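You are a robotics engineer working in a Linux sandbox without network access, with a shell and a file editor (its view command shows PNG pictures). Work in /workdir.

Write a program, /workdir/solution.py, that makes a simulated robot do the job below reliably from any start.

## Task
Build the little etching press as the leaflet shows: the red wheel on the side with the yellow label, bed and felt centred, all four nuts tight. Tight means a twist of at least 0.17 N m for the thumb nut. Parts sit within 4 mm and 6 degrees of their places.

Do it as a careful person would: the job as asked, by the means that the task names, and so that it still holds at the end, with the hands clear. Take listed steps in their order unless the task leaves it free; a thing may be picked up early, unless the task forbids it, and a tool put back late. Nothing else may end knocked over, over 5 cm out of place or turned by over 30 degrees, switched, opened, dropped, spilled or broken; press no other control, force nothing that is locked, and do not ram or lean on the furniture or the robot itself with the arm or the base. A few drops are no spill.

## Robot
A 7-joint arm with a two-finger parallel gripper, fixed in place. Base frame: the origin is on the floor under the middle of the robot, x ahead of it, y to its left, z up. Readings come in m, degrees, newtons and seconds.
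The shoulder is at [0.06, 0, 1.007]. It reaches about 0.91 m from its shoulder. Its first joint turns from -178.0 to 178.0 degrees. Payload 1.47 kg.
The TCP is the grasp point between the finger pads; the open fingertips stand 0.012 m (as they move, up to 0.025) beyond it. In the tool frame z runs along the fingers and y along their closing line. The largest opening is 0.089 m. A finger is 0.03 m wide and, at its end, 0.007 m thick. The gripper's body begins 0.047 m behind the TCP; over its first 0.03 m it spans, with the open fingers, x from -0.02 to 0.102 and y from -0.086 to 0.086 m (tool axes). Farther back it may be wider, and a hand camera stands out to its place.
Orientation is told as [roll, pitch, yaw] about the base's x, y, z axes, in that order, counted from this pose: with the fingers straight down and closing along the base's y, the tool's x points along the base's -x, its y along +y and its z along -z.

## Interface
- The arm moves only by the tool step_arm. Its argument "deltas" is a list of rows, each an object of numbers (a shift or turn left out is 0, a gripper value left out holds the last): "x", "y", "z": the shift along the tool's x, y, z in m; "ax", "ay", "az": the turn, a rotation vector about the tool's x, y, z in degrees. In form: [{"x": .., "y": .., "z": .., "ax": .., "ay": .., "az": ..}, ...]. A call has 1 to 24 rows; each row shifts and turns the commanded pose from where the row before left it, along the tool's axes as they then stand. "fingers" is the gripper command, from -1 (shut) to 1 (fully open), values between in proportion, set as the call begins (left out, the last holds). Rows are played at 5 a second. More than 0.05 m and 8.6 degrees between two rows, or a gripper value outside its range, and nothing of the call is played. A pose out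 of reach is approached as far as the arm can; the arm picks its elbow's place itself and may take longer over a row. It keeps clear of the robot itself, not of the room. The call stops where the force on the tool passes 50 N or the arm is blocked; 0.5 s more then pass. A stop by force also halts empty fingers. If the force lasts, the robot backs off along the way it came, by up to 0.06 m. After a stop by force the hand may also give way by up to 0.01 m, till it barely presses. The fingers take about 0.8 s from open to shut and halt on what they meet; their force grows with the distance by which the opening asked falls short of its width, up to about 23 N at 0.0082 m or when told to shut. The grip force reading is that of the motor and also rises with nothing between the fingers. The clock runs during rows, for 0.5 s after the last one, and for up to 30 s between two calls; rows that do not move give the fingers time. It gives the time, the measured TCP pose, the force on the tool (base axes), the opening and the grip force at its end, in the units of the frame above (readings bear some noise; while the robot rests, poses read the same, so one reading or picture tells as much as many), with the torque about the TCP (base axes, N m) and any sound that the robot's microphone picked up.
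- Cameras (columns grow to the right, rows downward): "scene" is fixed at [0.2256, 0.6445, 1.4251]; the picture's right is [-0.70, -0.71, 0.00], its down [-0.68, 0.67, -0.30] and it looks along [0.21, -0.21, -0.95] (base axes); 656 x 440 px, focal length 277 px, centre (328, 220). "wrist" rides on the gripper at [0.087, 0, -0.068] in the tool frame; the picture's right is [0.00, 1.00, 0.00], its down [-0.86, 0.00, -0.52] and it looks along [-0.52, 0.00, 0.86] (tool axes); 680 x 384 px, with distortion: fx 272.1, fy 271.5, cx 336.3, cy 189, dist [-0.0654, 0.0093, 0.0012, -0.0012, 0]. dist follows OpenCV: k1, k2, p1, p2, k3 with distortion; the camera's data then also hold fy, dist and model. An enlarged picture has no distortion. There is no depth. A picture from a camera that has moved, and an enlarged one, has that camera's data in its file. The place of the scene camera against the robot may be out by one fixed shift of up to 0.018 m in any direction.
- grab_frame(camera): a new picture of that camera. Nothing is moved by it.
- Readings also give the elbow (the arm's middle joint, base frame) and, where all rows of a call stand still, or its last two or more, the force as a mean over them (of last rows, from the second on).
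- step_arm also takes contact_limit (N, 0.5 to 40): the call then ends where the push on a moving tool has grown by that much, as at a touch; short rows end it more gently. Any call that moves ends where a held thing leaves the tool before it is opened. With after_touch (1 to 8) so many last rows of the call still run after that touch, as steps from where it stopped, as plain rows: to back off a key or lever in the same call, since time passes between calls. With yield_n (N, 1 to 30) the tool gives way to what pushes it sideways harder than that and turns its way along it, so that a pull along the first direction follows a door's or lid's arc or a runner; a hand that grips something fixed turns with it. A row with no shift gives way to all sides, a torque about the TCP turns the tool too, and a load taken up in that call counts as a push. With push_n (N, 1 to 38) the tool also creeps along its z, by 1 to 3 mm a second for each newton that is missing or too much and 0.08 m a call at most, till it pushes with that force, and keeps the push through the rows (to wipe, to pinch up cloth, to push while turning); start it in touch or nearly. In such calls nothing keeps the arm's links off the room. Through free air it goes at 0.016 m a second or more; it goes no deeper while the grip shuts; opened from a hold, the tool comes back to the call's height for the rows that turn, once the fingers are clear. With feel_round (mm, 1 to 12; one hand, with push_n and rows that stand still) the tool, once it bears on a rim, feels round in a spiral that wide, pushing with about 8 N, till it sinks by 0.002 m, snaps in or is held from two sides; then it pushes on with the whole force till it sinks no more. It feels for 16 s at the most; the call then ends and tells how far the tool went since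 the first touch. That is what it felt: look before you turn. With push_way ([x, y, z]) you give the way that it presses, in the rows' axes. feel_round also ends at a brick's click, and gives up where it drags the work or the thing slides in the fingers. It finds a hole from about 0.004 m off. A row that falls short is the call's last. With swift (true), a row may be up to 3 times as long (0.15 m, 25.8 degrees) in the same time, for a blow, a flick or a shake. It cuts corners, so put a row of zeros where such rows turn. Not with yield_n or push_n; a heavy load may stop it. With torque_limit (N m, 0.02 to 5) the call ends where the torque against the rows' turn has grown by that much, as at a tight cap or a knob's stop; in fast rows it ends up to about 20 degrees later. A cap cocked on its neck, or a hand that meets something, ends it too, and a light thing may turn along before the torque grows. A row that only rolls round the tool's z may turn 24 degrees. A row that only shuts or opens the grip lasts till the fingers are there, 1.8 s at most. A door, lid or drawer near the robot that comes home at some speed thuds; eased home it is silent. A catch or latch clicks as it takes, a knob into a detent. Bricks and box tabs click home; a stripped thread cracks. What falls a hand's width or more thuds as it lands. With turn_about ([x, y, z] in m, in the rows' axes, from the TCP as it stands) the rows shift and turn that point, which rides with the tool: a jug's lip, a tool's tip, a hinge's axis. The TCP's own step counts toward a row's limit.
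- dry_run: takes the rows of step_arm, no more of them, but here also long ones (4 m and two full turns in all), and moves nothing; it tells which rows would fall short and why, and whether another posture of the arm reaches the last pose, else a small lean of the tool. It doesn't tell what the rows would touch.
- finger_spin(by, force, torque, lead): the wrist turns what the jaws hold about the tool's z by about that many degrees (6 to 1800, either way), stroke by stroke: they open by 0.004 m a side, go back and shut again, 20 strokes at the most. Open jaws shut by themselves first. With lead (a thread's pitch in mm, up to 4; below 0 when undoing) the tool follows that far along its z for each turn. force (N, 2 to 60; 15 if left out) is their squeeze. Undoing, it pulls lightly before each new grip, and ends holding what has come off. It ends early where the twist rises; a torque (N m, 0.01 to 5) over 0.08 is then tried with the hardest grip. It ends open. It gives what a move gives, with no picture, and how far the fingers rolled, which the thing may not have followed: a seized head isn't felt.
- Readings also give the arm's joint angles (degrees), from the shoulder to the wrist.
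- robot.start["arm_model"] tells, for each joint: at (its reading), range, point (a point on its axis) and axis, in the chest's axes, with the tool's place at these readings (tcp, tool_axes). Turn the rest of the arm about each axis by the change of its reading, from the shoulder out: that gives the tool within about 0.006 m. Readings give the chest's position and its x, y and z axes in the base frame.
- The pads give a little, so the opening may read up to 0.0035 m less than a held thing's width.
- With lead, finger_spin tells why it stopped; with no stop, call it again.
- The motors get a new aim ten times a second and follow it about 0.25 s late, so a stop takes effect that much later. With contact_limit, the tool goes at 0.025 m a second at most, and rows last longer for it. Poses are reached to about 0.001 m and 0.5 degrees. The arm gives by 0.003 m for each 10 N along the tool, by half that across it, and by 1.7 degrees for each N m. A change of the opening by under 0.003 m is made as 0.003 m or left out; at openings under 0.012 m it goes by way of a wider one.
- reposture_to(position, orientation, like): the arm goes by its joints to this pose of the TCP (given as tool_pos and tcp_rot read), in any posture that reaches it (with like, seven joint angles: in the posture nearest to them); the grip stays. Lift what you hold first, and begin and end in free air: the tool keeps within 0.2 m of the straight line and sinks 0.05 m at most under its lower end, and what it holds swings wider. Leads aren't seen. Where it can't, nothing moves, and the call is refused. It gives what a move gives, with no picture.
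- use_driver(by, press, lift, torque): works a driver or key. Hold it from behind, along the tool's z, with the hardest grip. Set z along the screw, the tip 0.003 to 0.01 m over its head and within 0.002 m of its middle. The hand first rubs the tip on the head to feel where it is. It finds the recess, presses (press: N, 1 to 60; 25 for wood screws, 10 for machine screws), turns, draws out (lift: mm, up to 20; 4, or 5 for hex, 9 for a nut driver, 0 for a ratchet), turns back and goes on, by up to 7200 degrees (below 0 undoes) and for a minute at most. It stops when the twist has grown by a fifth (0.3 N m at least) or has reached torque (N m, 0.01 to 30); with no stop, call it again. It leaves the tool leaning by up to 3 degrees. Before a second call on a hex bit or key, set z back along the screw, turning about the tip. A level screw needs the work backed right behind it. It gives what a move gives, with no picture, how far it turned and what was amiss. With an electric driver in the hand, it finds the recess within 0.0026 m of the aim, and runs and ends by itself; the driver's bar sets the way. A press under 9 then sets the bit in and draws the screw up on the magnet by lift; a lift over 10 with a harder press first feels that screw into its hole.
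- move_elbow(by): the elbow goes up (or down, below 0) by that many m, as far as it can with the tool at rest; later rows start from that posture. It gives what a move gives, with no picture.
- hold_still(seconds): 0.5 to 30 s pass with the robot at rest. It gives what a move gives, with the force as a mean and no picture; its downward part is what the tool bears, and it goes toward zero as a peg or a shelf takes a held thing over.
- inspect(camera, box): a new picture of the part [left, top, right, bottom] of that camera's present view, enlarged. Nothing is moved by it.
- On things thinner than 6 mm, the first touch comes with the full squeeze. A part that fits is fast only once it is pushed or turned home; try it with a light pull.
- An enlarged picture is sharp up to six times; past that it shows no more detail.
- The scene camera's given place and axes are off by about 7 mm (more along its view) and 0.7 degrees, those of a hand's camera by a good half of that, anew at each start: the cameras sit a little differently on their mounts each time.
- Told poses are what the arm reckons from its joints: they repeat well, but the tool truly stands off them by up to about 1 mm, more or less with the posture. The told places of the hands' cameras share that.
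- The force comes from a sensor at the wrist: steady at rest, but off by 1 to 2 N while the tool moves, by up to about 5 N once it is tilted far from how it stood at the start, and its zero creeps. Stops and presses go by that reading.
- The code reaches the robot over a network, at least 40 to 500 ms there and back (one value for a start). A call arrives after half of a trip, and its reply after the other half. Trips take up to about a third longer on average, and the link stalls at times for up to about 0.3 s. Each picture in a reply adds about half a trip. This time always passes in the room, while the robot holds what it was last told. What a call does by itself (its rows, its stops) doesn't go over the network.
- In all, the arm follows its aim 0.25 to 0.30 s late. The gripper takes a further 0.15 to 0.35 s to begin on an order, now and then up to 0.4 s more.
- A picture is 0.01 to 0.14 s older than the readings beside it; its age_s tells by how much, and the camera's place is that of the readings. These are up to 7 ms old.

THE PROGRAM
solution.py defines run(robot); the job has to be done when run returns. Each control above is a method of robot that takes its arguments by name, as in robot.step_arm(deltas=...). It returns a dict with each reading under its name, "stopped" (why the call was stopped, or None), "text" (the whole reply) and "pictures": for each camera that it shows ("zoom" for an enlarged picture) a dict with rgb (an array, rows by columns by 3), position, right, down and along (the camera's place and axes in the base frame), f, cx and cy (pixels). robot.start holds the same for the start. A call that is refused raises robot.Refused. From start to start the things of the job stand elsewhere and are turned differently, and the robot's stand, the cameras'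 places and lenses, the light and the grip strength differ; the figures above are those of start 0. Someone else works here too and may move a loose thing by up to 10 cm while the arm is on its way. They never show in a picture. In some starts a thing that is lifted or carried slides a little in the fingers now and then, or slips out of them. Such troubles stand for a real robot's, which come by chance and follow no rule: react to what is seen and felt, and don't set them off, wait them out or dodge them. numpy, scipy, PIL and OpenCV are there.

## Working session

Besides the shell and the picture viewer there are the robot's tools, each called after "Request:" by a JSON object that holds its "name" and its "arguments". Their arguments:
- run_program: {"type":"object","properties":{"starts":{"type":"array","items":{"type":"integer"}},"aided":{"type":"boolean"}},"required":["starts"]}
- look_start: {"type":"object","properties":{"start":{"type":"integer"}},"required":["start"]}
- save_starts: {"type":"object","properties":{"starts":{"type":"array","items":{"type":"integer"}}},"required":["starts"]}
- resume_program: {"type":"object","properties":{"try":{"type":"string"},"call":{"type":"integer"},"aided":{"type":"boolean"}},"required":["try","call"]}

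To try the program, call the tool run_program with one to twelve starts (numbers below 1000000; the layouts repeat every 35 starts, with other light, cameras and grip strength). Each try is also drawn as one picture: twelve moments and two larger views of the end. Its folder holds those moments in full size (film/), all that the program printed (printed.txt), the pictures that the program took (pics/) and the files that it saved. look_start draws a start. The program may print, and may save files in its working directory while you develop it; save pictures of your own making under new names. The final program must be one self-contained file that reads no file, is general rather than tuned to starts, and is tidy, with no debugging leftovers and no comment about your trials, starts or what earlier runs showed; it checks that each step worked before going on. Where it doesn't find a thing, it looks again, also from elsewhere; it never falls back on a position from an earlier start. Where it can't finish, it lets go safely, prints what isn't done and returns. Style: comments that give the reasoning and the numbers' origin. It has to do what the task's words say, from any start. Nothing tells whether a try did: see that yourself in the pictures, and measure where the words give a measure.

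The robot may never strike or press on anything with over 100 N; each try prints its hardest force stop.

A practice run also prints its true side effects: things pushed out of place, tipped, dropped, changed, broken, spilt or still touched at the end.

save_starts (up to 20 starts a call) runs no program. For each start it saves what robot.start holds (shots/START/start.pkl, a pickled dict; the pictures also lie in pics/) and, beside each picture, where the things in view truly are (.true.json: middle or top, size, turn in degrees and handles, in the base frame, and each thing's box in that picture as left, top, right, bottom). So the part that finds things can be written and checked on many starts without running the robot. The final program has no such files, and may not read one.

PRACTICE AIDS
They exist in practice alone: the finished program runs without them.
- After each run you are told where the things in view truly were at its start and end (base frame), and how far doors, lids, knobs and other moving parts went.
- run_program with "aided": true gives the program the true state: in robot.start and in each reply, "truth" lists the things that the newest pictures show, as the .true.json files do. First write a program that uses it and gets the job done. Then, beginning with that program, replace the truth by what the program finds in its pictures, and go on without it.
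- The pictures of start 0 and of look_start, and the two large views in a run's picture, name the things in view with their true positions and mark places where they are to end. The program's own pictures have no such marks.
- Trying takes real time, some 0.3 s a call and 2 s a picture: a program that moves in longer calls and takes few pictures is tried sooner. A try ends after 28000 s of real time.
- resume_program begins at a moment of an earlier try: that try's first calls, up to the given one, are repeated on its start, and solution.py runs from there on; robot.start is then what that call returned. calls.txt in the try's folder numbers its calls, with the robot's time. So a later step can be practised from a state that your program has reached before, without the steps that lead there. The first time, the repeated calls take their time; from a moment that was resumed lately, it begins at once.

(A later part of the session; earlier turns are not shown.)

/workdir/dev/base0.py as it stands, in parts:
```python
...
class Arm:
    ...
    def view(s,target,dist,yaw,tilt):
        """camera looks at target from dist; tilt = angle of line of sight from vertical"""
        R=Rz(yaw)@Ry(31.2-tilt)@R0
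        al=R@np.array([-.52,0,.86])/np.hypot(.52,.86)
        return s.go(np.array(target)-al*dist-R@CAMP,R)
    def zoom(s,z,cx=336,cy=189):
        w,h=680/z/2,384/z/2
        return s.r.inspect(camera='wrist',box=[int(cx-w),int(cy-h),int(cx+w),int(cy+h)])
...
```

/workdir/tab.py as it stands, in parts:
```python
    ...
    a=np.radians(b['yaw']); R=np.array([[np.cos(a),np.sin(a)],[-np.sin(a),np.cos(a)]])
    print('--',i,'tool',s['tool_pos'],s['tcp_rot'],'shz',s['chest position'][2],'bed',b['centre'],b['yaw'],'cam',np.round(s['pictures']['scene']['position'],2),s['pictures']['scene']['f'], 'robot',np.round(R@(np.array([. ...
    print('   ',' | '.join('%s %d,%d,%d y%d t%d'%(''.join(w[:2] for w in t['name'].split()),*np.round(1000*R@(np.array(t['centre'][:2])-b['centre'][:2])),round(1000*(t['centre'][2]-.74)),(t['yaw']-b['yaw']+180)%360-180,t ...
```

View /workdir/m.png

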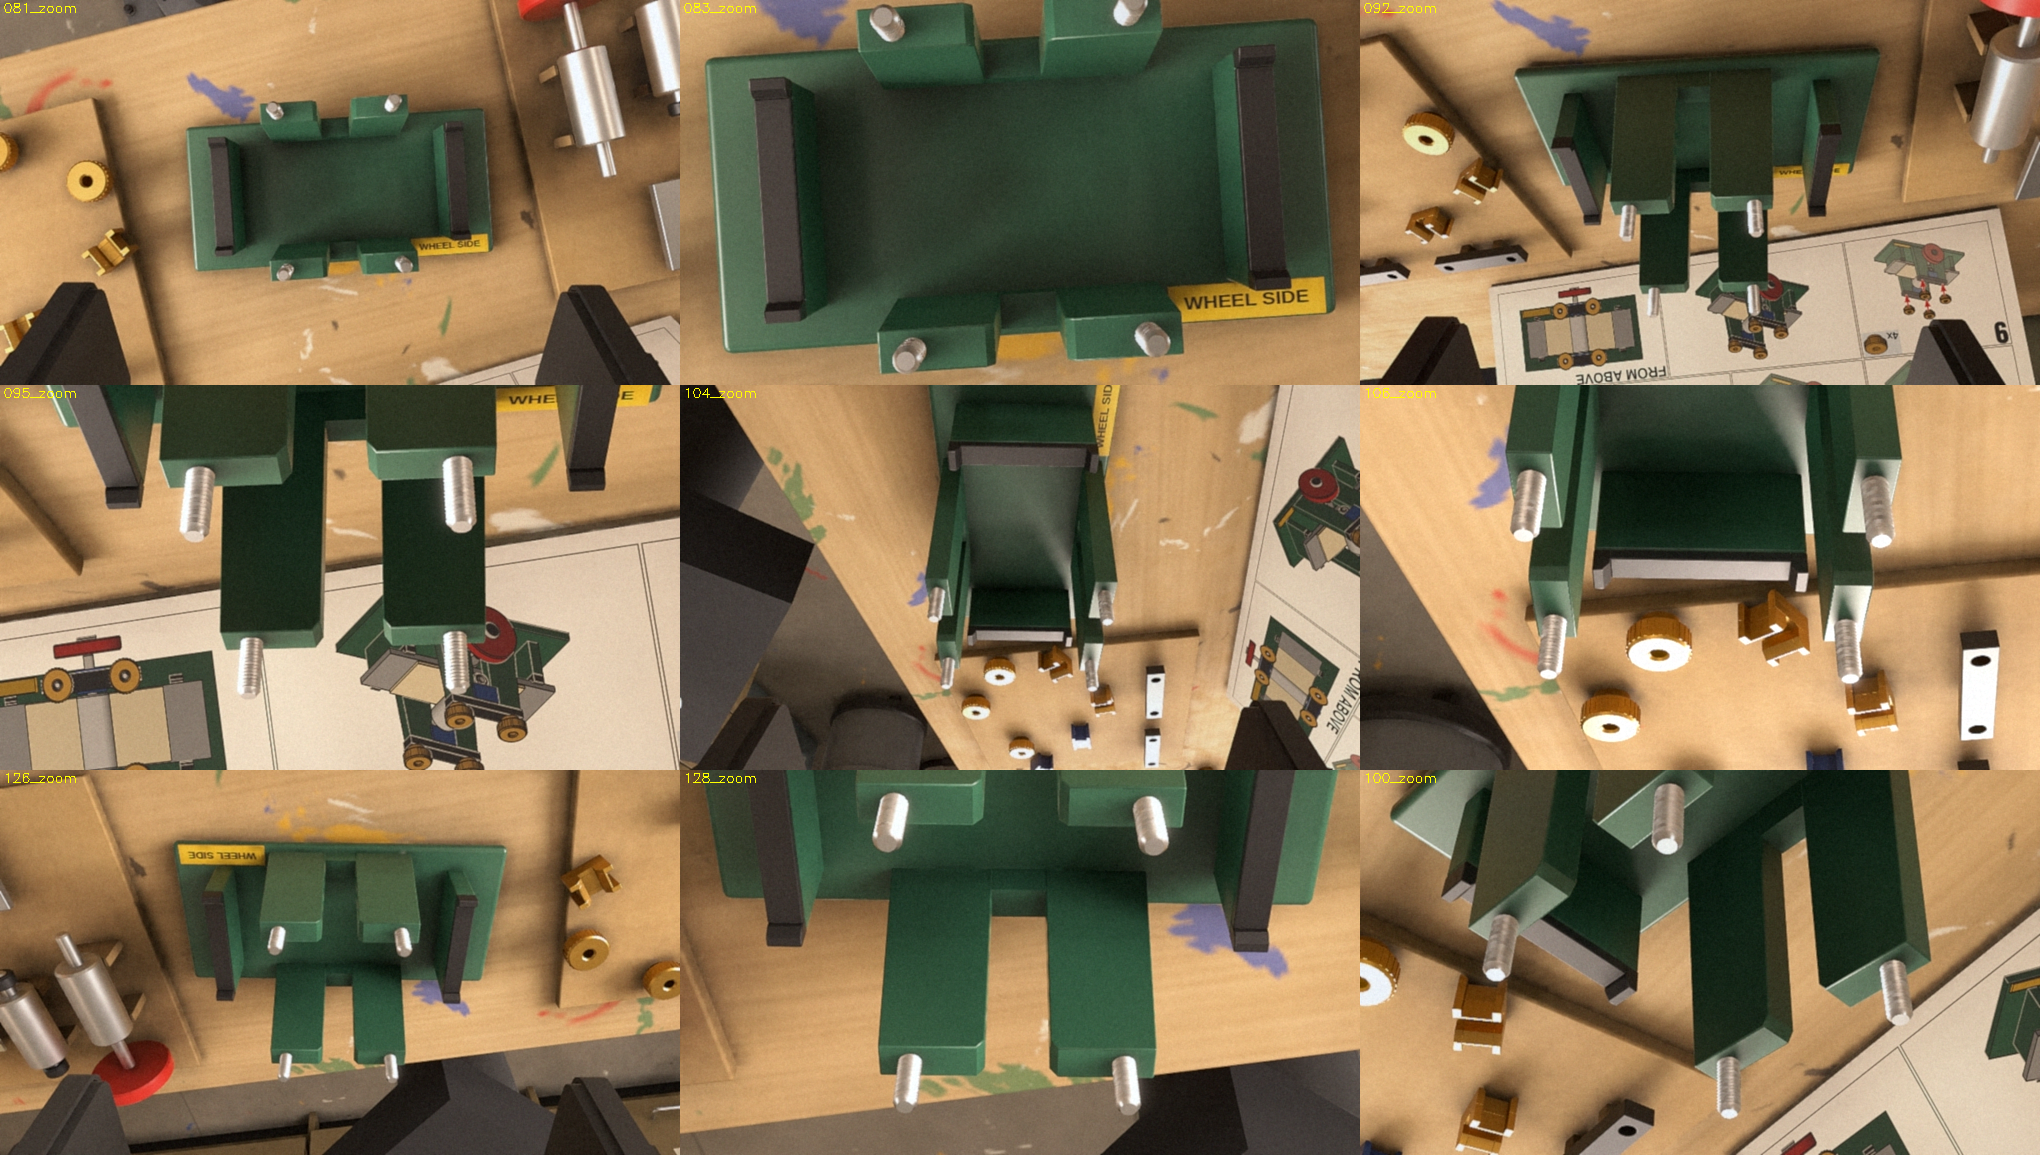

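```bash
cd /workdir; cat > dev/a_geom.py <<'EOF'
import itertools

import cv2
import numpy as np
from scipy.spatial import ConvexHull
from scipy.spatial.transform import Rotation

# ---------------------------------------------------------------------------
# Poses are 4 x 4 matrices. Lengths are in mm and angles in degrees; only the
# Arm and View classes see the robot's metres.
# ---------------------------------------------------------------------------
X, Y, Z = np.eye(3)


def unit(v):
    v = np.asarray(v, float)
    return v / np.maximum(np.linalg.norm(v, axis=-1, keepdims=True), 1e-12)


def shift(x=0.0, y=0.0, z=0.0):
    T = np.eye(4)
    T[:3, 3] = x, y, z
    return T


def turn(axis, degrees):
    T = np.eye(4)
    T[:3, :3] = cv2.Rodrigues(unit(axis) * np.radians(degrees))[0]
    return T


def pose(R, p):
    T = np.eye(4)
    T[:3, :3], T[:3, 3] = R, p
    return T


def inv(T):
    return pose(T[:3, :3].T, -T[:3, :3].T @ T[:3, 3])


def apply(T, points):
    return np.asarray(points, float) @ T[:3, :3].T + T[:3, 3]


def rotvec(R):
    return np.degrees(Rotation.from_matrix(R[:3, :3]).as_rotvec())


def angle(a, b):
    return float(np.degrees(np.arccos(np.clip(unit(a) @ unit(b), -1, 1))))


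def heading(v):
    return float(np.degrees(np.arctan2(v[1], v[0])))


def wrap(degrees):
    return (degrees + 180) % 360 - 180


def gap(A, B):
    """Distance and angle between two poses."""
    return np.linalg.norm(A[:3, 3] - B[:3, 3]), np.linalg.norm(rotvec(inv(A) @ B))


def nudged(T, step):
    """T shifted by step[:3] and turned about its own origin by step[3:] (rad), in outer axes."""
    return pose(cv2.Rodrigues(np.array(step[3:6]))[0] @ T[:3, :3], T[:3, 3] + step[:3])


def aligning(a, b):
    """The shortest turn that takes direction a to direction b."""
    axis = np.cross(a, b)
    if np.linalg.norm(axis) < 1e-9:
        axis = np.cross(a, [0.3, 0.5, 0.8])
    return turn(axis, angle(a, b))


def blend(A, B, share):
    """The pose that lies this share of the way from A to B."""
    step = np.r_[B[:3, 3] - A[:3, 3], np.radians(rotvec(B @ inv(A)))]
    return nudged(A, step * share)


def sphere_points(count):
    """Evenly spread directions (a Fibonacci spiral)."""
    z = 1 - (2 * np.arange(count) + 1) / count
    phi = np.arange(count) * np.pi * (3 - np.sqrt(5))
    return np.c_[np.sqrt(1 - z * z) * np.cos(phi), np.sqrt(1 - z * z) * np.sin(phi), z]


# ---------------------------------------------------------------------------
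# Shapes: every thing is a union of convex solids, each given by its corners.
# ---------------------------------------------------------------------------
def box(xs, ys, zs):
    return np.array(list(itertools.product(xs, ys, zs)), float)


def lathe(profile, sides=24):
    """A convex solid of revolution about z from (radius, z) pairs."""
    phi = np.arange(sides) * 2 * np.pi / sides
    return np.array([(r * np.cos(a), r * np.sin(a), z) for r, z in profile for a in phi])


def mirrored(solids, *axes):
    for axis in axes:
        solids = solids + [s * (1 - 2 * axis) for s in solids]
    return solids


class Solids:
    """A union of convex solids, as half-spaces, for distance and sight tests."""

    def __init__(self, planes):
        self.each = planes
        self.planes = np.vstack(planes).astype(np.float32)
        self.first = np.cumsum([0] + [len(p) for p in planes[:-1]])

    def heights(self, points):
        return self.planes[:, :3] @ np.asarray(points, np.float32).T + self.planes[:, 3:]

    def distance(self, points):
        """Below 0 inside; outside it never exceeds the true distance."""
        return np.maximum.reduceat(self.heights(points), self.first).min(0)

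    def hides(self, points, eye):
        """Which points have a solid between themselves and the eye.

        The solids are shrunk by 0.2 mm, so that no edge hides itself.
        """
        near, far = self.heights(points) + 0.2, self.heights([eye]) + 0.2
        with np.errstate(divide="ignore", invalid="ignore"):
            cut = near / (near - far)
        enter = np.where(near > 0, np.where(far < 0, cut, 2), 0)
        leave = np.where((near <= 0) & (far > 0), cut, 1)
        return (np.maximum.reduceat(enter, self.first) < np.minimum.reduceat(leave, self.first)).any(0)


class Shape:
    """A thing's solids, with sample points on its edges and on its faces.

    paints: (colour, solids) pairs. marks: (closed outline, face normal) pairs
    for holes and labels, which show as edges but do not change the solid.
    """

    def __init__(self, paints, marks=(), spacing=2.0):
        planes, edges, skin, self.hulls = [], [], [], []
        random = np.random.default_rng(0)
        for colour, solids in paints:
            for corners in solids:
                hull = ConvexHull(corners)
                normals = hull.equations[:, :3]
                self.hulls.append(corners[hull.vertices])
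                planes.append(np.unique(hull.equations.round(5) + 0.0, axis=0))
                for i, triangle in enumerate(hull.simplices):
                    for k, j in enumerate(hull.neighbors[i]):
                        if i < j and normals[i] @ normals[j] < 0.9999:
                            edges.append((*corners[np.delete(triangle, k)], normals[i], normals[j]))
                    a, b, c = corners[triangle]
                    area = np.linalg.norm(np.cross(b - a, c - a)) / 2
                    count = int(area / (1.5 * spacing) ** 2 + random.random())
                    skin += [(w @ corners[triangle], normals[i], colour) for w in random.dirichlet([1] * 3, count)]
        self.solids = Solids(planes)
        self.corners = np.vstack(self.hulls)
        self.middle = (self.corners.min(0) + self.corners.max(0)) / 2
        self.radius = np.linalg.norm(self.corners - self.middle, axis=1).max()

        points, normals, colours = (np.array(column) for column in zip(*skin))
        bare = self.solids.distance(points + 0.3 * normals) > 0.1
        self.skin, self.skin_normal, self.skin_colour = points[bare], normals[bare], colours[bare]

        point, along, left, right = self._sample(edges, spacing)
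        # Where two solids meet flush there is no edge to be seen: of a ring of
        # points round it, about half or all then lie inside the union.
        phi = (np.arange(24) + 0.5) * np.pi / 12
        ring = np.cos(phi)[:, None, None] * left + np.sin(phi)[:, None, None] * np.cross(along, left)
        inside = np.array([self.solids.distance(point + 0.2 * r) < 0 for r in ring]).sum(0)
        smooth = (left * right).sum(1) > 0.92
        keep = np.where(smooth, inside < 14, (np.abs(inside - 12) > 0) & (inside < 23))
        columns = [c[keep] for c in (point, along, left, right, smooth)]
        if marks:
            drawn = self._sample([(a, b, n, n) for outline, n in marks
                                  for a, b in zip(outline, np.roll(outline, 1, 0))], spacing / 1.5)
            drawn.append(np.zeros(len(drawn[0]), bool))
            columns = [np.concatenate(pair) for pair in zip(columns, drawn)]
        self.point, self.along, self.left, self.right, self.smooth = columns
        self.segments = np.array([e[:2] for e in edges])

    @staticmethod
    def _sample(edges, spacing):
        rows, owed = [], 0.5
        for a, b, left, right in edges:
            owed += np.linalg.norm(b - a) / spacing
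            count, owed = int(owed), owed % 1
            rows += [(a + (b - a) * (k + 0.5) / count, unit(b - a), left, right) for k in range(count)]
        return [np.array(column) for column in zip(*rows)]

    def seen_edges(self, eye):
        """The edge samples that show from the eye (given in the thing's own axes).

        A round surface has an edge only where it turns away from the eye.
        """
        sight = unit(eye - self.point)
        left, right = (self.left * sight).sum(1), (self.right * sight).sum(1)
        index = np.flatnonzero(np.where(self.smooth, left * right < 0, np.maximum(left, right) > 0.05))
        return index[~self.solids.hides(self.point[index], eye)]

    def seen_skin(self, eye):
        index = np.flatnonzero((self.skin_normal * unit(eye - self.skin)).sum(1) > 0.2)
        return index[~self.solids.hides(self.skin[index], eye)]
EOF
cat > dev/b_view.py <<'EOF'


# ---------------------------------------------------------------------------
# Pictures, and fitting a shape's edges to them
# ---------------------------------------------------------------------------
class View:
    """A picture without distortion, and where its camera stood.

    mount is the wrist camera's true place against its told one. All wrist
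    views share one such matrix, so a new calibration applies to old pictures.
    """

    def __init__(self, picture, mount=None, tool=None):
        self.rgb = np.asarray(picture["rgb"], np.uint8)
        axes = np.array([picture["right"], picture["down"], picture["along"]]).T
        self.told = pose(Rotation.from_matrix(axes).as_matrix(), 1000 * np.array(picture["position"]))
        self.mount = np.eye(4) if mount is None else mount
        self.tool = tool
        self.f, self.centre = picture["f"], np.array([picture["cx"], picture["cy"]]) - 0.5
        self.size = np.array(self.rgb.shape[1::-1])
        self.blockers = []
        self._blurred = {}

    @property
    def camera(self):
        return self.told @ self.mount

    @property
    def eye(self):
        return self.camera[:3, 3]

    def project(self, points):
        local = apply(inv(self.camera), points)
        return self.centre + self.f * local[..., :2] / np.maximum(local[..., 2:], 1e-3)

    def ray(self, pixels):
        flat = (np.asarray(pixels, float) - self.centre) / self.f
        return unit(np.concatenate([flat, np.ones_like(flat[..., :1])], -1) @ self.camera[:3, :3].T)

    def on_plane(self, pixels, height):
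        ray = self.ray(pixels)
        return self.eye + ray * (height - self.eye[2]) / ray[..., 2:]

    def shows(self, points, border=3):
        """Which points lie in the picture and not behind a known solid such as a finger."""
        pixels = self.project(points)
        shown = ((pixels >= border) & (pixels < self.size - border)).all(-1)
        for shape, T in self.blockers:
            index, back = np.flatnonzero(shown), inv(T)
            if len(index):
                shown[index] = ~shape.solids.hides(apply(back, points[index]), apply(back, self.eye))
        return shown

    def scale(self, point):
        """Pixels per mm at that point."""
        return self.f / max(apply(inv(self.camera), point)[2], 1.0)

    def blurred(self, sigma):
        """Log colours, in which an edge is as strong in shadow as in full light."""
        if sigma not in self._blurred:
            smooth = cv2.GaussianBlur(self.rgb.astype(np.float32), (0, 0), sigma)
            self._blurred[sigma] = np.log(smooth + 25)
        return self._blurred[sigma]


def lookup(image, pixels):
    pixels = np.asarray(pixels, np.float32)
    flat = pixels.reshape(len(pixels), -1, 2)
    found = cv2.remap(image, flat, None, cv2.INTER_LINEAR, borderMode=cv2.BORDER_REPLICATE)
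    return found.reshape(pixels.shape[:-1] + image.shape[2:])


def shown_edges(shape, T, view):
    index = shape.seen_edges(apply(inv(T), view.eye))
    return index[view.shows(apply(T, shape.point[index]))]


def match_edges(shape, T, view, index, reach):
    """Search across each edge sample, up to reach mm, for a step in colour.

    Returns the points, the picture normals, the offsets found (pixels) and how
    distinct each step is (0 to 1).
    """
    points = apply(T, shape.point[index])
    pixels = view.project(points)
    along = view.project(points + 0.1 * shape.along[index] @ T[:3, :3].T) - pixels
    length = np.linalg.norm(along, axis=1)
    along = unit(along)
    normal = along[:, ::-1] * (1, -1)
    scale = view.scale(apply(T, shape.middle))
    span = max(reach * scale, 2.5)
    stride = 1 if span < 14 else 2 if span < 36 else 4
    offsets = stride * np.arange(-np.ceil(span / stride) - 1, np.ceil(span / stride) + 2)
    grid = pixels[:, None] + offsets[:, None] * normal[:, None]
    image = view.blurred(0.8 * stride)
    profile = sum(lookup(image, grid + k * stride * along[:, None]) for k in (-2, 0, 2)) / 3
    step = np.linalg.norm(profile[:, 2:] - profile[:, :-2], axis=2)
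    # 0.07 in log colour is several times the grain and less than a faint true edge.
    distinct = step ** 2 / (step ** 2 + 0.07 ** 2)
    peak = np.zeros(step.shape, bool)
    peak[:, 1:-1] = (step[:, 1:-1] >= step[:, 2:]) & (step[:, 1:-1] > step[:, :-2])
    merit = peak * distinct * step ** 0.25 * np.exp(-(offsets[1:-1] / span) ** 2)
    best = np.clip(merit.argmax(1), 1, step.shape[1] - 2)
    row = np.arange(len(best))
    a, b, c = step[row, best - 1], step[row, best], step[row, best + 1]
    found = offsets[best + 1] + stride * np.clip((c - a) / np.maximum(2 * (2 * b - a - c), 1e-6), -0.5, 0.5)
    # An edge seen almost end-on has no reliable direction in the picture.
    weight = distinct[row, best] * peak[row, best] * (length > 0.025 * scale)
    return points, normal, found, weight


def edge_equations(shape, T, view, index, reach):
    """Linear equations, in mm across the line of sight, that move the edges onto their matches.

    Returns each point, the direction in which it should move, by how much, and
    a weight that falls to zero for matches much farther off than the rest.
    """
    points, normal, found, weight = match_edges(shape, T, view, index, reach)
    camera = view.camera
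    local = apply(inv(camera), points)
    across = np.c_[normal, -(normal * local[:, :2]).sum(1) / local[:, 2]] @ camera[:3, :3].T
    miss = found * local[:, 2] / view.f
    limit = max(1.2 * reach, 2.5 * np.median(local[:, 2]) / view.f)
    return points, across, miss, weight * np.clip(1 - (miss / limit) ** 2, 0, 1) ** 2
EOF
cat > dev/meas.py <<'EOF'
# offline: fit model parameters + pose + camera mount
import sys,pickle,json,glob
exec(open('/workdir/dev/a_geom.py').read()+open('/workdir/dev/b_view.py').read())
def load(f,mount):
    j=json.load(open(f[:-4]+'.json')); j['rgb']=cv2.imread(f)[...,::-1]
    return View(j,mount)
def overlay(view,items,sc=1):
    im=np.ascontiguousarray(view.rgb[...,::-1]); im=cv2.resize(im,None,fx=sc,fy=sc,interpolation=cv2.INTER_CUBIC)
    for sh,T in items:
        i=shown_edges(sh,T,view)
        for p in view.project(apply(T,sh.point[i])):
            cv2.circle(im,tuple(int(round(16*v)) for v in (p+.5)*sc-.5),14,(255,0,255),-1,cv2.LINE_AA,4)
    return im
def grid(ims,cols,out='/workdir/m.png'):
    ims=list(ims)
    while len(ims)%cols: ims.append(ims[0]*0)
    cv2.imwrite(out,np.vstack([np.hstack(ims[k:k+cols]) for k in range(0,len(ims),cols)]))
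def closest(sh,P,al):
    from scipy.spatial import cKDTree
    d,i=cKDTree(np.c_[sh.point,0*sh.point]).query(np.c_[P,0*P],k=12)
    ok=np.abs((sh.along[i]*al[:,None]).sum(2))>.995
    v=sh.point[i]-P[:,None]; v=v-(v*sh.along[i]).sum(2,keepdims=True)*sh.along[i]
    n=np.linalg.norm(v,axis=2)+10*~ok; j=n.argmin(1); r=np.arange(len(P))
    return v[r,j]*(n[r,j]<.2)[:,None]
def fitall(make,par,free,T,views,mount,reaches,dof=(0,1,2,5),cam=True,perview=.3):
    par=dict(par)
    for reach in reaches:
        sh=make(**par); fr=free if reach<=2 else []
        D=[closest(make(**{**par,k:par[k]+.05}),sh.point,sh.along)/.05 for k in fr]
        n=12+len(fr)+3*len(views); H=np.zeros((n,n)); g=np.zeros(n); rs=[]
        for vi,v in enumerate(views):
            i=shown_edges(sh,T,v)
            if len(i)<5: continue
            P,a,m,w=edge_equations(sh,T,v,i,reach); C=v.camera
            J=np.zeros((len(i),n)); J[:,:3]=a; J[:,3:6]=np.cross(P-T[:3,3],a)
            if cam: J[:,6:9]=-a@C[:3,:3]; J[:,9:12]=-np.cross(P-C[:3,3],a)@C[:3,:3]
            for k,d in enumerate(D): J[:,12+k]=((d[i]@T[:3,:3].T)*a).sum(1)
            J[:,12+len(fr)+3*vi:][:,:3]=-a
            H+=J.T@(J*w[:,None]); g+=J.T@(w*m); rs.append(np.sqrt((w*m*m).sum()/w.sum()))
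        pr=np.r_[[1e-3 if k in dof else 1e12 for k in range(6)],[1e-3]*6,[.5]*len(fr),[(.3/perview)**2*10]*3*len(views)]
        if not hasattr(views[0],'off'):
            for v in views: v.off=np.zeros(3)
        g[12+len(fr):]-=pr[12+len(fr):]*np.concatenate([v.off for v in views])
        x=np.linalg.solve(H+np.diag(pr),g)
        T=nudged(T,x[:6]); mount[:]=mount@nudged(np.eye(4),x[6:12])
        for k,d in zip(fr,x[12:]): par[k]+=d
        for vi,v in enumerate(views):
            o=x[12+len(fr)+3*vi:][:3]; v.off=v.off+o; v.told[:3,3]+=o
    print('rms',np.round(np.mean(rs),3),'T',T[:3,3].round(2),rotvec(T).round(2),'mount',mount[:3,3].round(2),rotvec(mount).round(2))
    print({k:round(float(v),2) for k,v in par.items()})
    return par,T
EOF
cat > dev/m_frame.py <<'EOF'
exec(open('/workdir/dev/meas.py').read())
mount=np.eye(4)
F=sorted(glob.glob('runs/005_start11/pics/*zoom.png'))[12:]
V=[load(f,mount) for f in F]
def make(bx,by,bz,px,sx,yi,yo,pz,cx,cz,sz,stx,sty,stz,str_,tr,tz,ri,ro,ry,rz,ly,lz,bl,lx0,lx1,ly0,ly1,lyt):
    post=np.array([(x,y,z) for y in(yi,yo) for x,z in((sx,bz),(px,bz),(px,pz),(sx+cx,pz),(sx,pz-cz))])
    stud=lathe([(str_,pz),(str_,tz),(tr,stz)],18)+(stx,sty,0)
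    lip=np.array([(x,y,z) for x in(ri,ro) for y,z in((ly,rz),(ry,rz),(ry,lz),(lyt,lz))])
    green=[box((-bx,bx),(-by,by),(0,bz))]+mirrored([post],X,Y)+mirrored([box((-sx,sx),(yi,yo),(bz,sz))],Y)+mirrored([box((ri,ro),(-ry,ry),(bz,rz))],X)
    lab=np.array([(lx0,-ly0,bz),(lx1,-ly0,bz),(lx1,-ly1,bz),(lx0,-ly1,bz)])
    return Shape([('green',green),('steel',mirrored([stud],X,Y)),('black',mirrored([lip],X,Y))],[(lab,Z)],3)
par=dict(bx=95,by=46,bz=8,px=36,sx=8,yi=33,yo=43,pz=92,cx=2.5,cz=5,sz=18,stx=28,sty=38,stz=109,str_=3,tr=2,tz=107,ri=64,ro=74,ry=32,rz=50,ly=28,lz=55,bl=45,lx0=45,lx1=92,ly0=34,ly1=45,lyt=29)
T=shift(248,385,740)@turn(Z,124)
par,T=fitall(make,par,[],T,V,mount,[6,6,5,4,4,3,3])
par,T=fitall(make,par,[k for k in par if k!='bl'],T,V,mount,[2]*5+[1.5]*3+[1]*2)
pickle.dump((par,T,mount,[v.off for v in V]),open('dev/frame_fit.pkl','wb'))
sh=make(**par)
grid([overlay(V[i],[(sh,T)]) for i in (1,4,5,8,9,17,7,16,21)],3)
EOF
time python3 dev/m_frame.py
```

```text
rms 0.812 T [248.19 385.68 739.93] [  0.     0.   124.27] mount [ 1.78  0.78 -3.2 ] [-0.42 -0.15 -0.24]
{'bx': 95.0, 'by': 46.0, 'bz': 8.0, 'px': 36.0, 'sx': 8.0, 'yi': 33.0, 'yo': 43.0, 'pz': 92.0, 'cx': 2.5, 'cz': 5.0, 'sz': 18.0, 'stx': 28.0, 'sty': 38.0, 'stz': 109.0, 'str_': 3.0, 'tr': 2.0, 'tz': 107.0, 'ri': 64.0, 'ro': 74.0, 'ry': 32.0, 'rz': 50.0, 'ly': 28.0, 'lz': 55.0, 'bl': 45.0, 'lx0': 45.0, 'lx1': 92.0, 'ly0': 34.0, 'ly1': 45.0, 'lyt': 29.0}
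rms 0.277 T [248.1  385.58 741.83] [  0.     0.   124.47] mount [ 1.56  2.17 -2.15] [-0.19 -0.11 -0.28]
{'bx': 94.94, 'by': 46.11, 'bz': 6.01, 'px': 36.48, 'sx': 8.68, 'yi': 32.74, 'yo': 42.78, 'pz': 90.76, 'cx': 1.82, 'cz': 3.28, 'sz': 18.0, 'stx': 27.65, 'sty': 37.81, 'stz': 107.34, 'str_': 3.14, 'tr': 2.17, 'tz': 105.44, 'ri': 62.58, 'ro': 72.25, 'ry': 33.24, 'rz': 43.52, 'ly': 28.45, 'lz': 52.68, 'bl': 45.0, 'lx0': 43.59, 'lx1': 93.19, 'ly0': 34.47, 'ly1': 46.0, 'lyt': 29.96}
real	0m33.159s
user	1m5.160s
sys	0m0.241s
```

View /workdir/m.png

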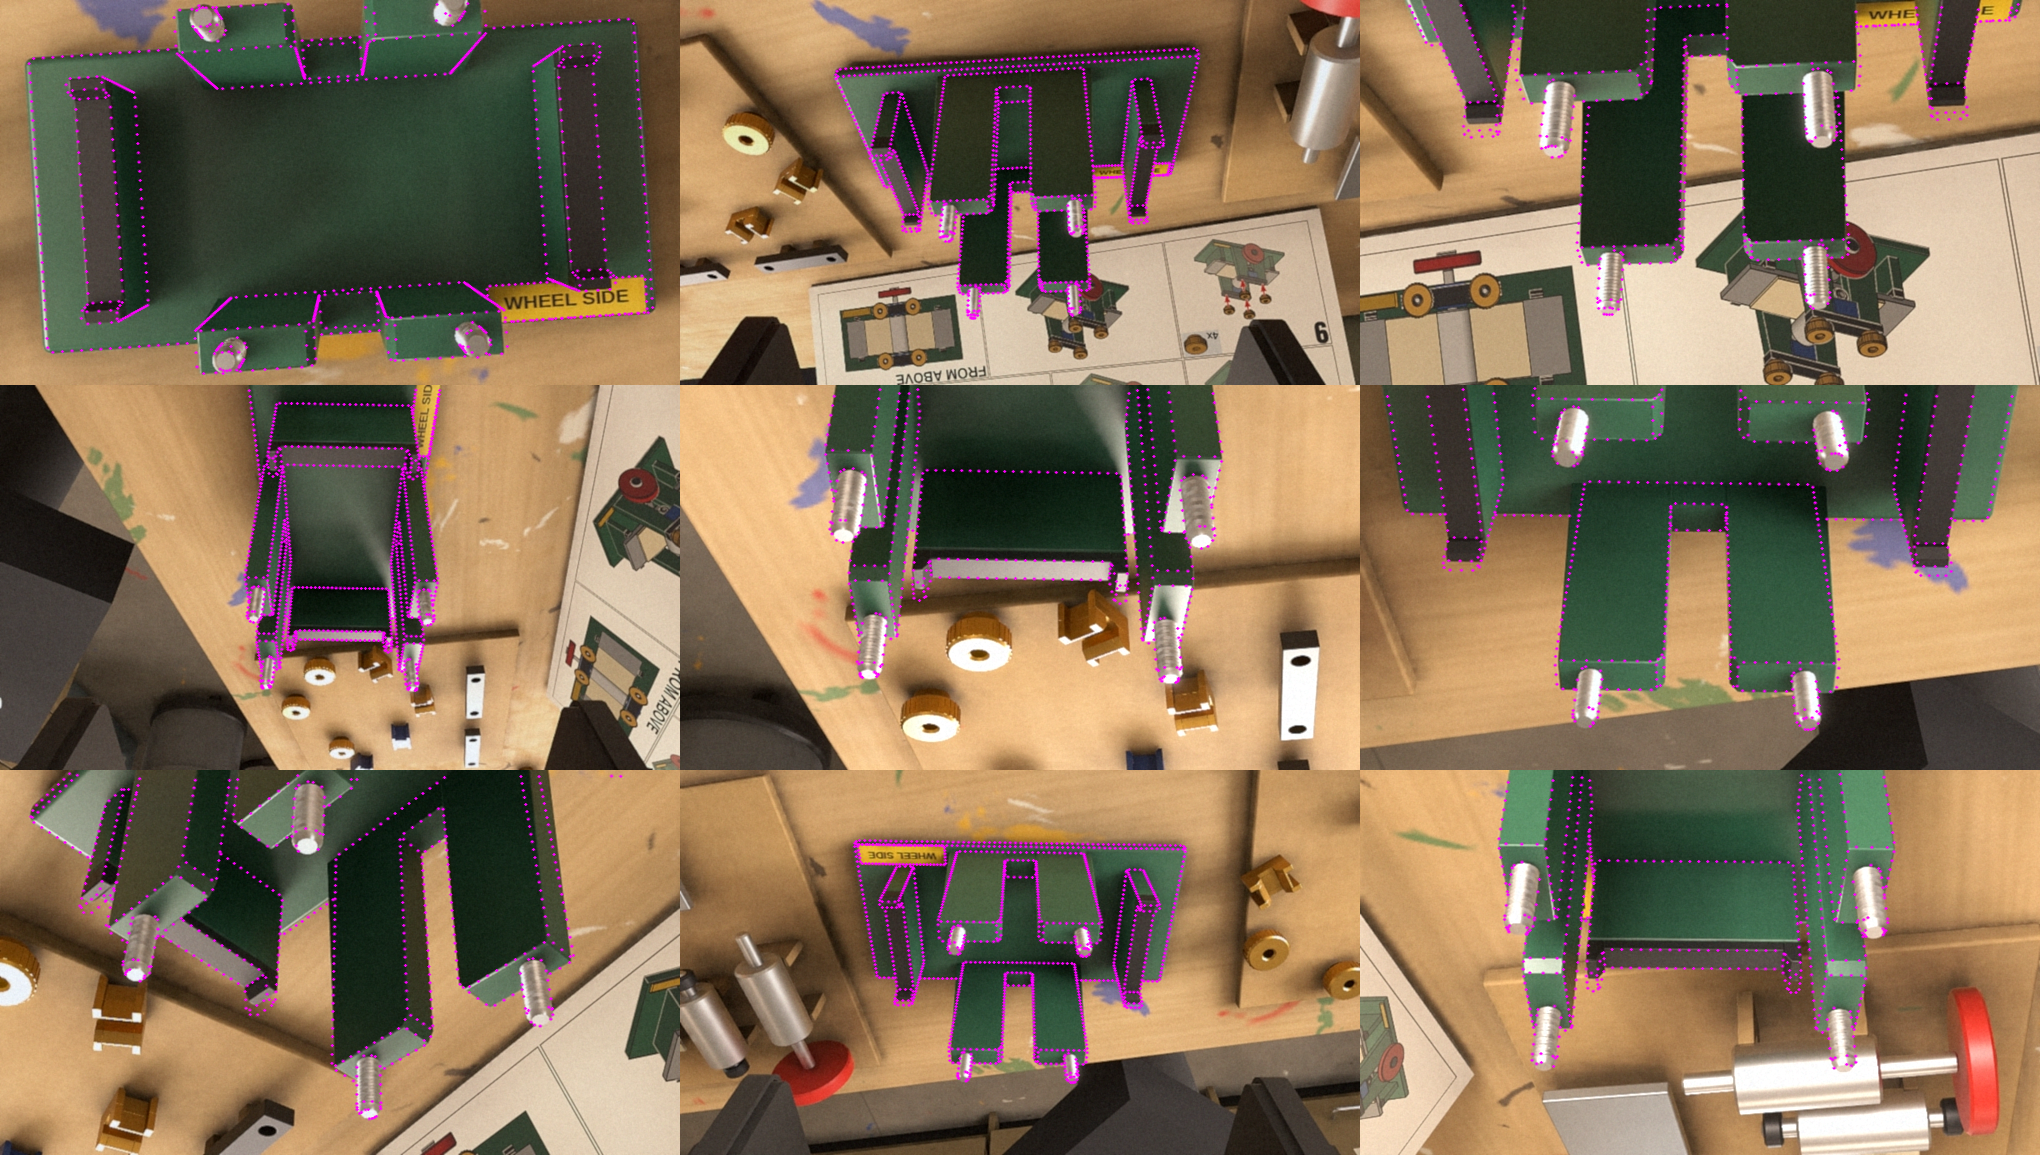

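```bash
cd /workdir; export OPENBLAS_NUM_THREADS=1; sed -i '1i import os; os.environ["OPENBLAS_NUM_THREADS"]="1"' dev/meas.py
python3 - <<'EOF'
import re
s=open('/workdir/dev/m_frame.py').read()
s=re.sub(r"par=dict\(.*","par=dict(bx=95,by=46,bz=8,px=36.5,sx=8.6,yi=32.8,yo=42.8,pz=92.6,cx=2,cz=4,sz=20,stx=27.6,sty=37.8,stz=109,str_=3,tr=2,tz=107,ri=62.5,ro=72.5,ry=33,rz=45.4,ly=28.3,lz=50.4,bl=40.5,lx0=43.5,lx1=93.2,ly0=34.5,ly1=45.5,lyt=30)",s)
s=s.replace("T=shift(248,385,740)@turn(Z,124)","T=shift(248.1,385.6,740)@turn(Z,124.47); mount[:]=nudged(np.eye(4),np.r_[1.56,2.17,-2.15,np.radians([-.19,-.11,-.28])])")
s=s.replace("[6,6,5,4,4,3,3])","[2.1],dof=(0,1,5))").replace("[2]*5+[1.5]*3+[1]*2)","[1.5]*3+[1]*3+[.6]*3,dof=(0,1,5))").replace("if k!='bl'","")
s=s.replace("box((ri,ro),(-ry,ry),(bz,rz))","box((ri,ro),(-ry,ry),(bz,rz))").replace("[(lab,Z)],3)","[(lab,Z)],3)")
s=s.replace("grid([overlay(V[i],[(sh,T)]) for i in (1,4,5,8,9,17,7,16,21)],3)","grid([overlay(V[i],[(sh,T)],2) for i in (9,7)],1); print(np.round([v.off for v in V[::2]],2))")
open('/workdir/dev/m_frame.py','w').write(s)
EOF
python3 dev/m_frame.py
cat > dev/m_parts.py <<'EOF'
exec(open('/workdir/dev/meas.py').read())
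_,_,mount,_=pickle.load(open('dev/frame_fit.pkl','rb'))
F=sorted(glob.glob('runs/004_start11/pics/*zoom.png'))
def VV(*i): return [load(F[k],mount) for k in i]
def prism_y(xz,y0,y1): return np.array([(x,y,z) for x,z in xz for y in(y0,y1)])
def prism_x(yz,x0,x1): return np.array([(x,y,z) for y,z in yz for x in(x0,x1)])
def ring(r,z,n=24): return lathe([(r,z)],n)
def bearing(hx,yo,yi,bx,h,cy,cz,nx,nz,nt,nm):
    fl=prism_x([(yi+cy,0),(yo,0),(yo,nz),(yi,nz),(yi,cz)],-hx,hx)
    ear=prism_y([(nx,nz),(hx,nz),(hx,h),(nt,h),(nx,nm)],yi,yo)
    wall=prism_y([(nx,nz),(bx,nz),(bx,h),(nt,h),(nx,nm)],-yi,yi)
    return Shape([('brass',mirrored([fl],Y)+[box((-bx,bx),(-yi,yi),(0,nz))]+mirrored([ear],X,Y)+mirrored([wall],X))],spacing=.8)
def block(hx,yo,yi,bx,h,cy,cz):
    fl=prism_x([(yi+cy,0),(yo,0),(yo,h),(yi,h),(yi,cz)],-hx,hx)
    return Shape([('blue',mirrored([fl],Y)+[box((-bx,bx),(-yi,yi),(0,h))])],spacing=.8)
def nut(r,rt,z0,z1,h,rh,ro,ri):
    return Shape([('brass',[lathe([(r,z0),(r,z1),(rt,h)],36),lathe([(rh,0),(rh,z0)],24)])],[(ring(ro,h),Z)],spacing=.8)
def yoke(hx,hy,h,px,r):
    return Shape([('dark',[box((-hx,hx),(-hy,hy),(0,h))])],[(ring(r,h)+(s*px,0,0),Z) for s in(-1,1)],spacing=1)
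def aly(p,n=36): return lathe(p,n)[:,[0,2,1]]
def drive(r,b,c,rs,e,w0,w1,rw,cw,rc,w2):
    return Shape([('steel',[aly([(r-c,-b),(r,c-b),(r,b-c),(r-c,b)]),aly([(rs,-w0),(rs,e)],24)]),('red',[aly([(rw-cw,-w0),(rw,-w0-cw),(rw,cw-w1),(rw-cw,-w1)],48)]),('black',[aly([(rc,-w1),(rc,-w2)],24)])],spacing=1.5)
def top(r,b,c,rs,e,w0,w1,rw,cw):
    return Shape([('steel',[aly([(r-c,-b),(r,c-b),(r,b-c),(r-c,b)]),aly([(rs,-e),(rs,e)],24)]),('black',mirrored([aly([(rw-cw,w0),(rw,w0+cw),(rw,w1-cw),(rw-cw,w1)],24)],Y))],spacing=1.5)
def felt(hx,hy,h): return Shape([('cream',[box((-hx,hx),(-hy,hy),(0,h))])])
ims=[]
def do(make,par,T,V,dof,R=[2.5,2.1,2.1,1.5,1.5,1,1,1,.7,.7,.5,.5,.4,.3,.3]):
    par,T=fitall(make,par,[],T,V,mount,R[:5],dof=dof,cam=False,perview=1)
    par,T=fitall(make,par,list(par),T,V,mount,R[5:],dof=dof,cam=False,perview=1)
    ims.extend(overlay(v,[(make(**par),T)]) for v in V)
lv=(0,1,5)
do(bearing,dict(hx=12,yo=8.5,yi=5.7,bx=8,h=16,cy=1.3,cz=3,nx=4.4,nz=8,nt=7.6,nm=12.5),shift(353,283,748)@turn(Z,-19),VV(0,1,2),lv)
do(block,dict(hx=12,yo=8.5,yi=5.7,bx=8,h=16,cy=1.3,cz=3),shift(458,126,748)@turn(Z,105),VV(3,4,5),lv)
do(nut,dict(r=12.4,rt=11.2,z0=6,z1=14,h=15,rh=7.5,ro=4.2,ri=3),shift(337,191,748),VV(6,7,8),(0,1))
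do(yoke,dict(hx=36,hy=7,h=8,px=27.5,r=3.8),shift(441,304,757)@turn(Z,-45),VV(9,10,11),lv)
grid(ims,3); ims=[]
RR=[4,3,2.5,2.1,2.1,2,2,1.5,1.5,1,1,.7,.7,.5]
do(drive,dict(r=13,b=28,c=.8,rs=4,e=47,w0=58,w1=67,rw=27,cw=1.5,rc=7,w2=69),shift(121,476,778)@turn(Z,-47)@shift(0,11,0),VV(12,13,14),(0,1,2,3,4,5),RR)
do(top,dict(r=13,b=28,c=.8,rs=4,e=42,w0=33.5,w1=41.5,rw=8,cw=1),shift(76,510,770)@turn(Z,-47),VV(15,16,17),(0,1,2,3,4,5),RR)
do(felt,dict(hx=55,hy=26,h=3),shift(13,577,757)@turn(Z,-47),VV(18,19,20),lv,RR)
grid(ims,3,'m2.png')
EOF
python3 dev/m_parts.py | grep -A1 rms | awk 'NR%4==3||NR%4==0'; python3 -c "
import cv2,numpy as np
cv2.imwrite('/workdir/m.png',np.vstack([cv2.imread('/workdir/m.png'),cv2.imread('/workdir/m2.png')[:768]]))"
```

```text
rms 0.442 T [248.11 385.6  740.  ] [  0.     0.   124.49] mount [ 1.47  1.85 -2.1 ] [-0.26 -0.09 -0.32]
{'bx': 95.0, 'by': 46.0, 'bz': 8.0, 'px': 36.5, 'sx': 8.6, 'yi': 32.8, 'yo': 42.8, 'pz': 92.6, 'cx': 2.0, 'cz': 4.0, 'sz': 20.0, 'stx': 27.6, 'sty': 37.8, 'stz': 109.0, 'str_': 3.0, 'tr': 2.0, 'tz': 107.0, 'ri': 62.5, 'ro': 72.5, 'ry': 33.0, 'rz': 45.4, 'ly': 28.3, 'lz': 50.4, 'bl': 40.5, 'lx0': 43.5, 'lx1': 93.2, 'ly0': 34.5, 'ly1': 45.5, 'lyt': 30.0}
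rms 0.249 T [248.14 385.58 740.  ] [  0.     0.   124.48] mount [ 1.48  1.76 -1.78] [-0.16 -0.09 -0.27]
{'bx': 95.28, 'by': 46.15, 'bz': 6.68, 'px': 36.48, 'sx': 8.69, 'yi': 32.79, 'yo': 42.85, 'pz': 91.61, 'cx': 1.83, 'cz': 3.31, 'sz': 18.63, 'stx': 27.68, 'sty': 37.84, 'stz': 108.22, 'str_': 3.14, 'tr': 2.16, 'tz': 106.35, 'ri': 62.71, 'ro': 72.43, 'ry': 33.42, 'rz': 44.12, 'ly': 28.39, 'lz': 48.63, 'bl': 40.5, 'lx0': 43.7, 'lx1': 93.36, 'ly0': 34.53, 'ly1': 46.09, 'lyt': 30.42}
[[ 0.57  0.58  0.19]
 [ 0.09 -0.17 -0.11]
 [-0.03 -0.08 -0.05]
 [-0.2  -0.02  0.08]
 [-0.12  0.22 -0.34]
 [-0.03 -0.02 -0.13]
 [ 0.09  0.08 -0.2 ]
 [-0.3  -0.47  0.01]
 [-0.05  0.08 -0.32]
 [-0.03 -0.12  0.01]
 [ 0.08 -0.17 -0.21]
 [ 0.04  0.11 -0.01]
 [ 0.07 -0.36  0.19]]
rms 0.074 T [352.28 283.42 748.  ] [ -0.    -0.   -18.62] mount [ 1.48  1.76 -1.78] [-0.16 -0.09 -0.27]
{'hx': 12.17, 'yo': 8.68, 'yi': 5.59, 'bx': 8.14, 'h': 16.05, 'cy': 1.05, 'cz': 1.35, 'nx': 4.4, 'nz': 7.95, 'nt': 7.31, 'nm': 12.43}
rms 0.058 T [457.85 125.28 748.  ] [  0.     0.   104.66] mount [ 1.48  1.76 -1.78] [-0.16 -0.09 -0.27]
{'hx': 12.18, 'yo': 8.68, 'yi': 5.59, 'bx': 8.22, 'h': 16.13, 'cy': 0.97, 'cz': 2.2}
rms 0.072 T [336.22 190.56 748.  ] [-0. -0. -0.] mount [ 1.48  1.76 -1.78] [-0.16 -0.09 -0.27]
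{'r': 12.82, 'rt': 11.82, 'z0': 5.13, 'z1': 13.42, 'h': 14.52, 'rh': 9.18, 'ro': 4.44, 'ri': 3.0}
rms 0.089 T [440.72 303.78 757.  ] [ -0.    -0.   -45.04] mount [ 1.48  1.76 -1.78] [-0.16 -0.09 -0.27]
{'hx': 36.49, 'hy': 7.05, 'h': 7.59, 'px': 27.76, 'r': 3.72}
rms 0.144 T [128.75 483.16 776.88] [ -4.43 -11.74 -46.63] mount [ 1.48  1.76 -1.78] [-0.16 -0.09 -0.27]
{'r': 13.4, 'b': 27.9, 'c': 1.29, 'rs': 3.76, 'e': 47.75, 'w0': 57.57, 'w1': 67.93, 'rw': 27.69, 'cw': 1.24, 'rc': 8.06, 'w2': 70.35}
rms 0.111 T [ 75.5  510.08 768.41] [  1.43   3.83 -46.72] mount [ 1.48  1.76 -1.78] [-0.16 -0.09 -0.27]
{'r': 13.42, 'b': 27.97, 'c': 1.32, 'rs': 3.94, 'e': 42.19, 'w0': 34.0, 'w1': 42.25, 'rw': 7.88, 'cw': 1.21}
rms 0.071 T [ 12.28 576.36 757.  ] [  0.     0.   -46.75] mount [ 1.48  1.76 -1.78] [-0.16 -0.09 -0.27]
{'hx': 56.24, 'hy': 26.6, 'h': 2.24}
```

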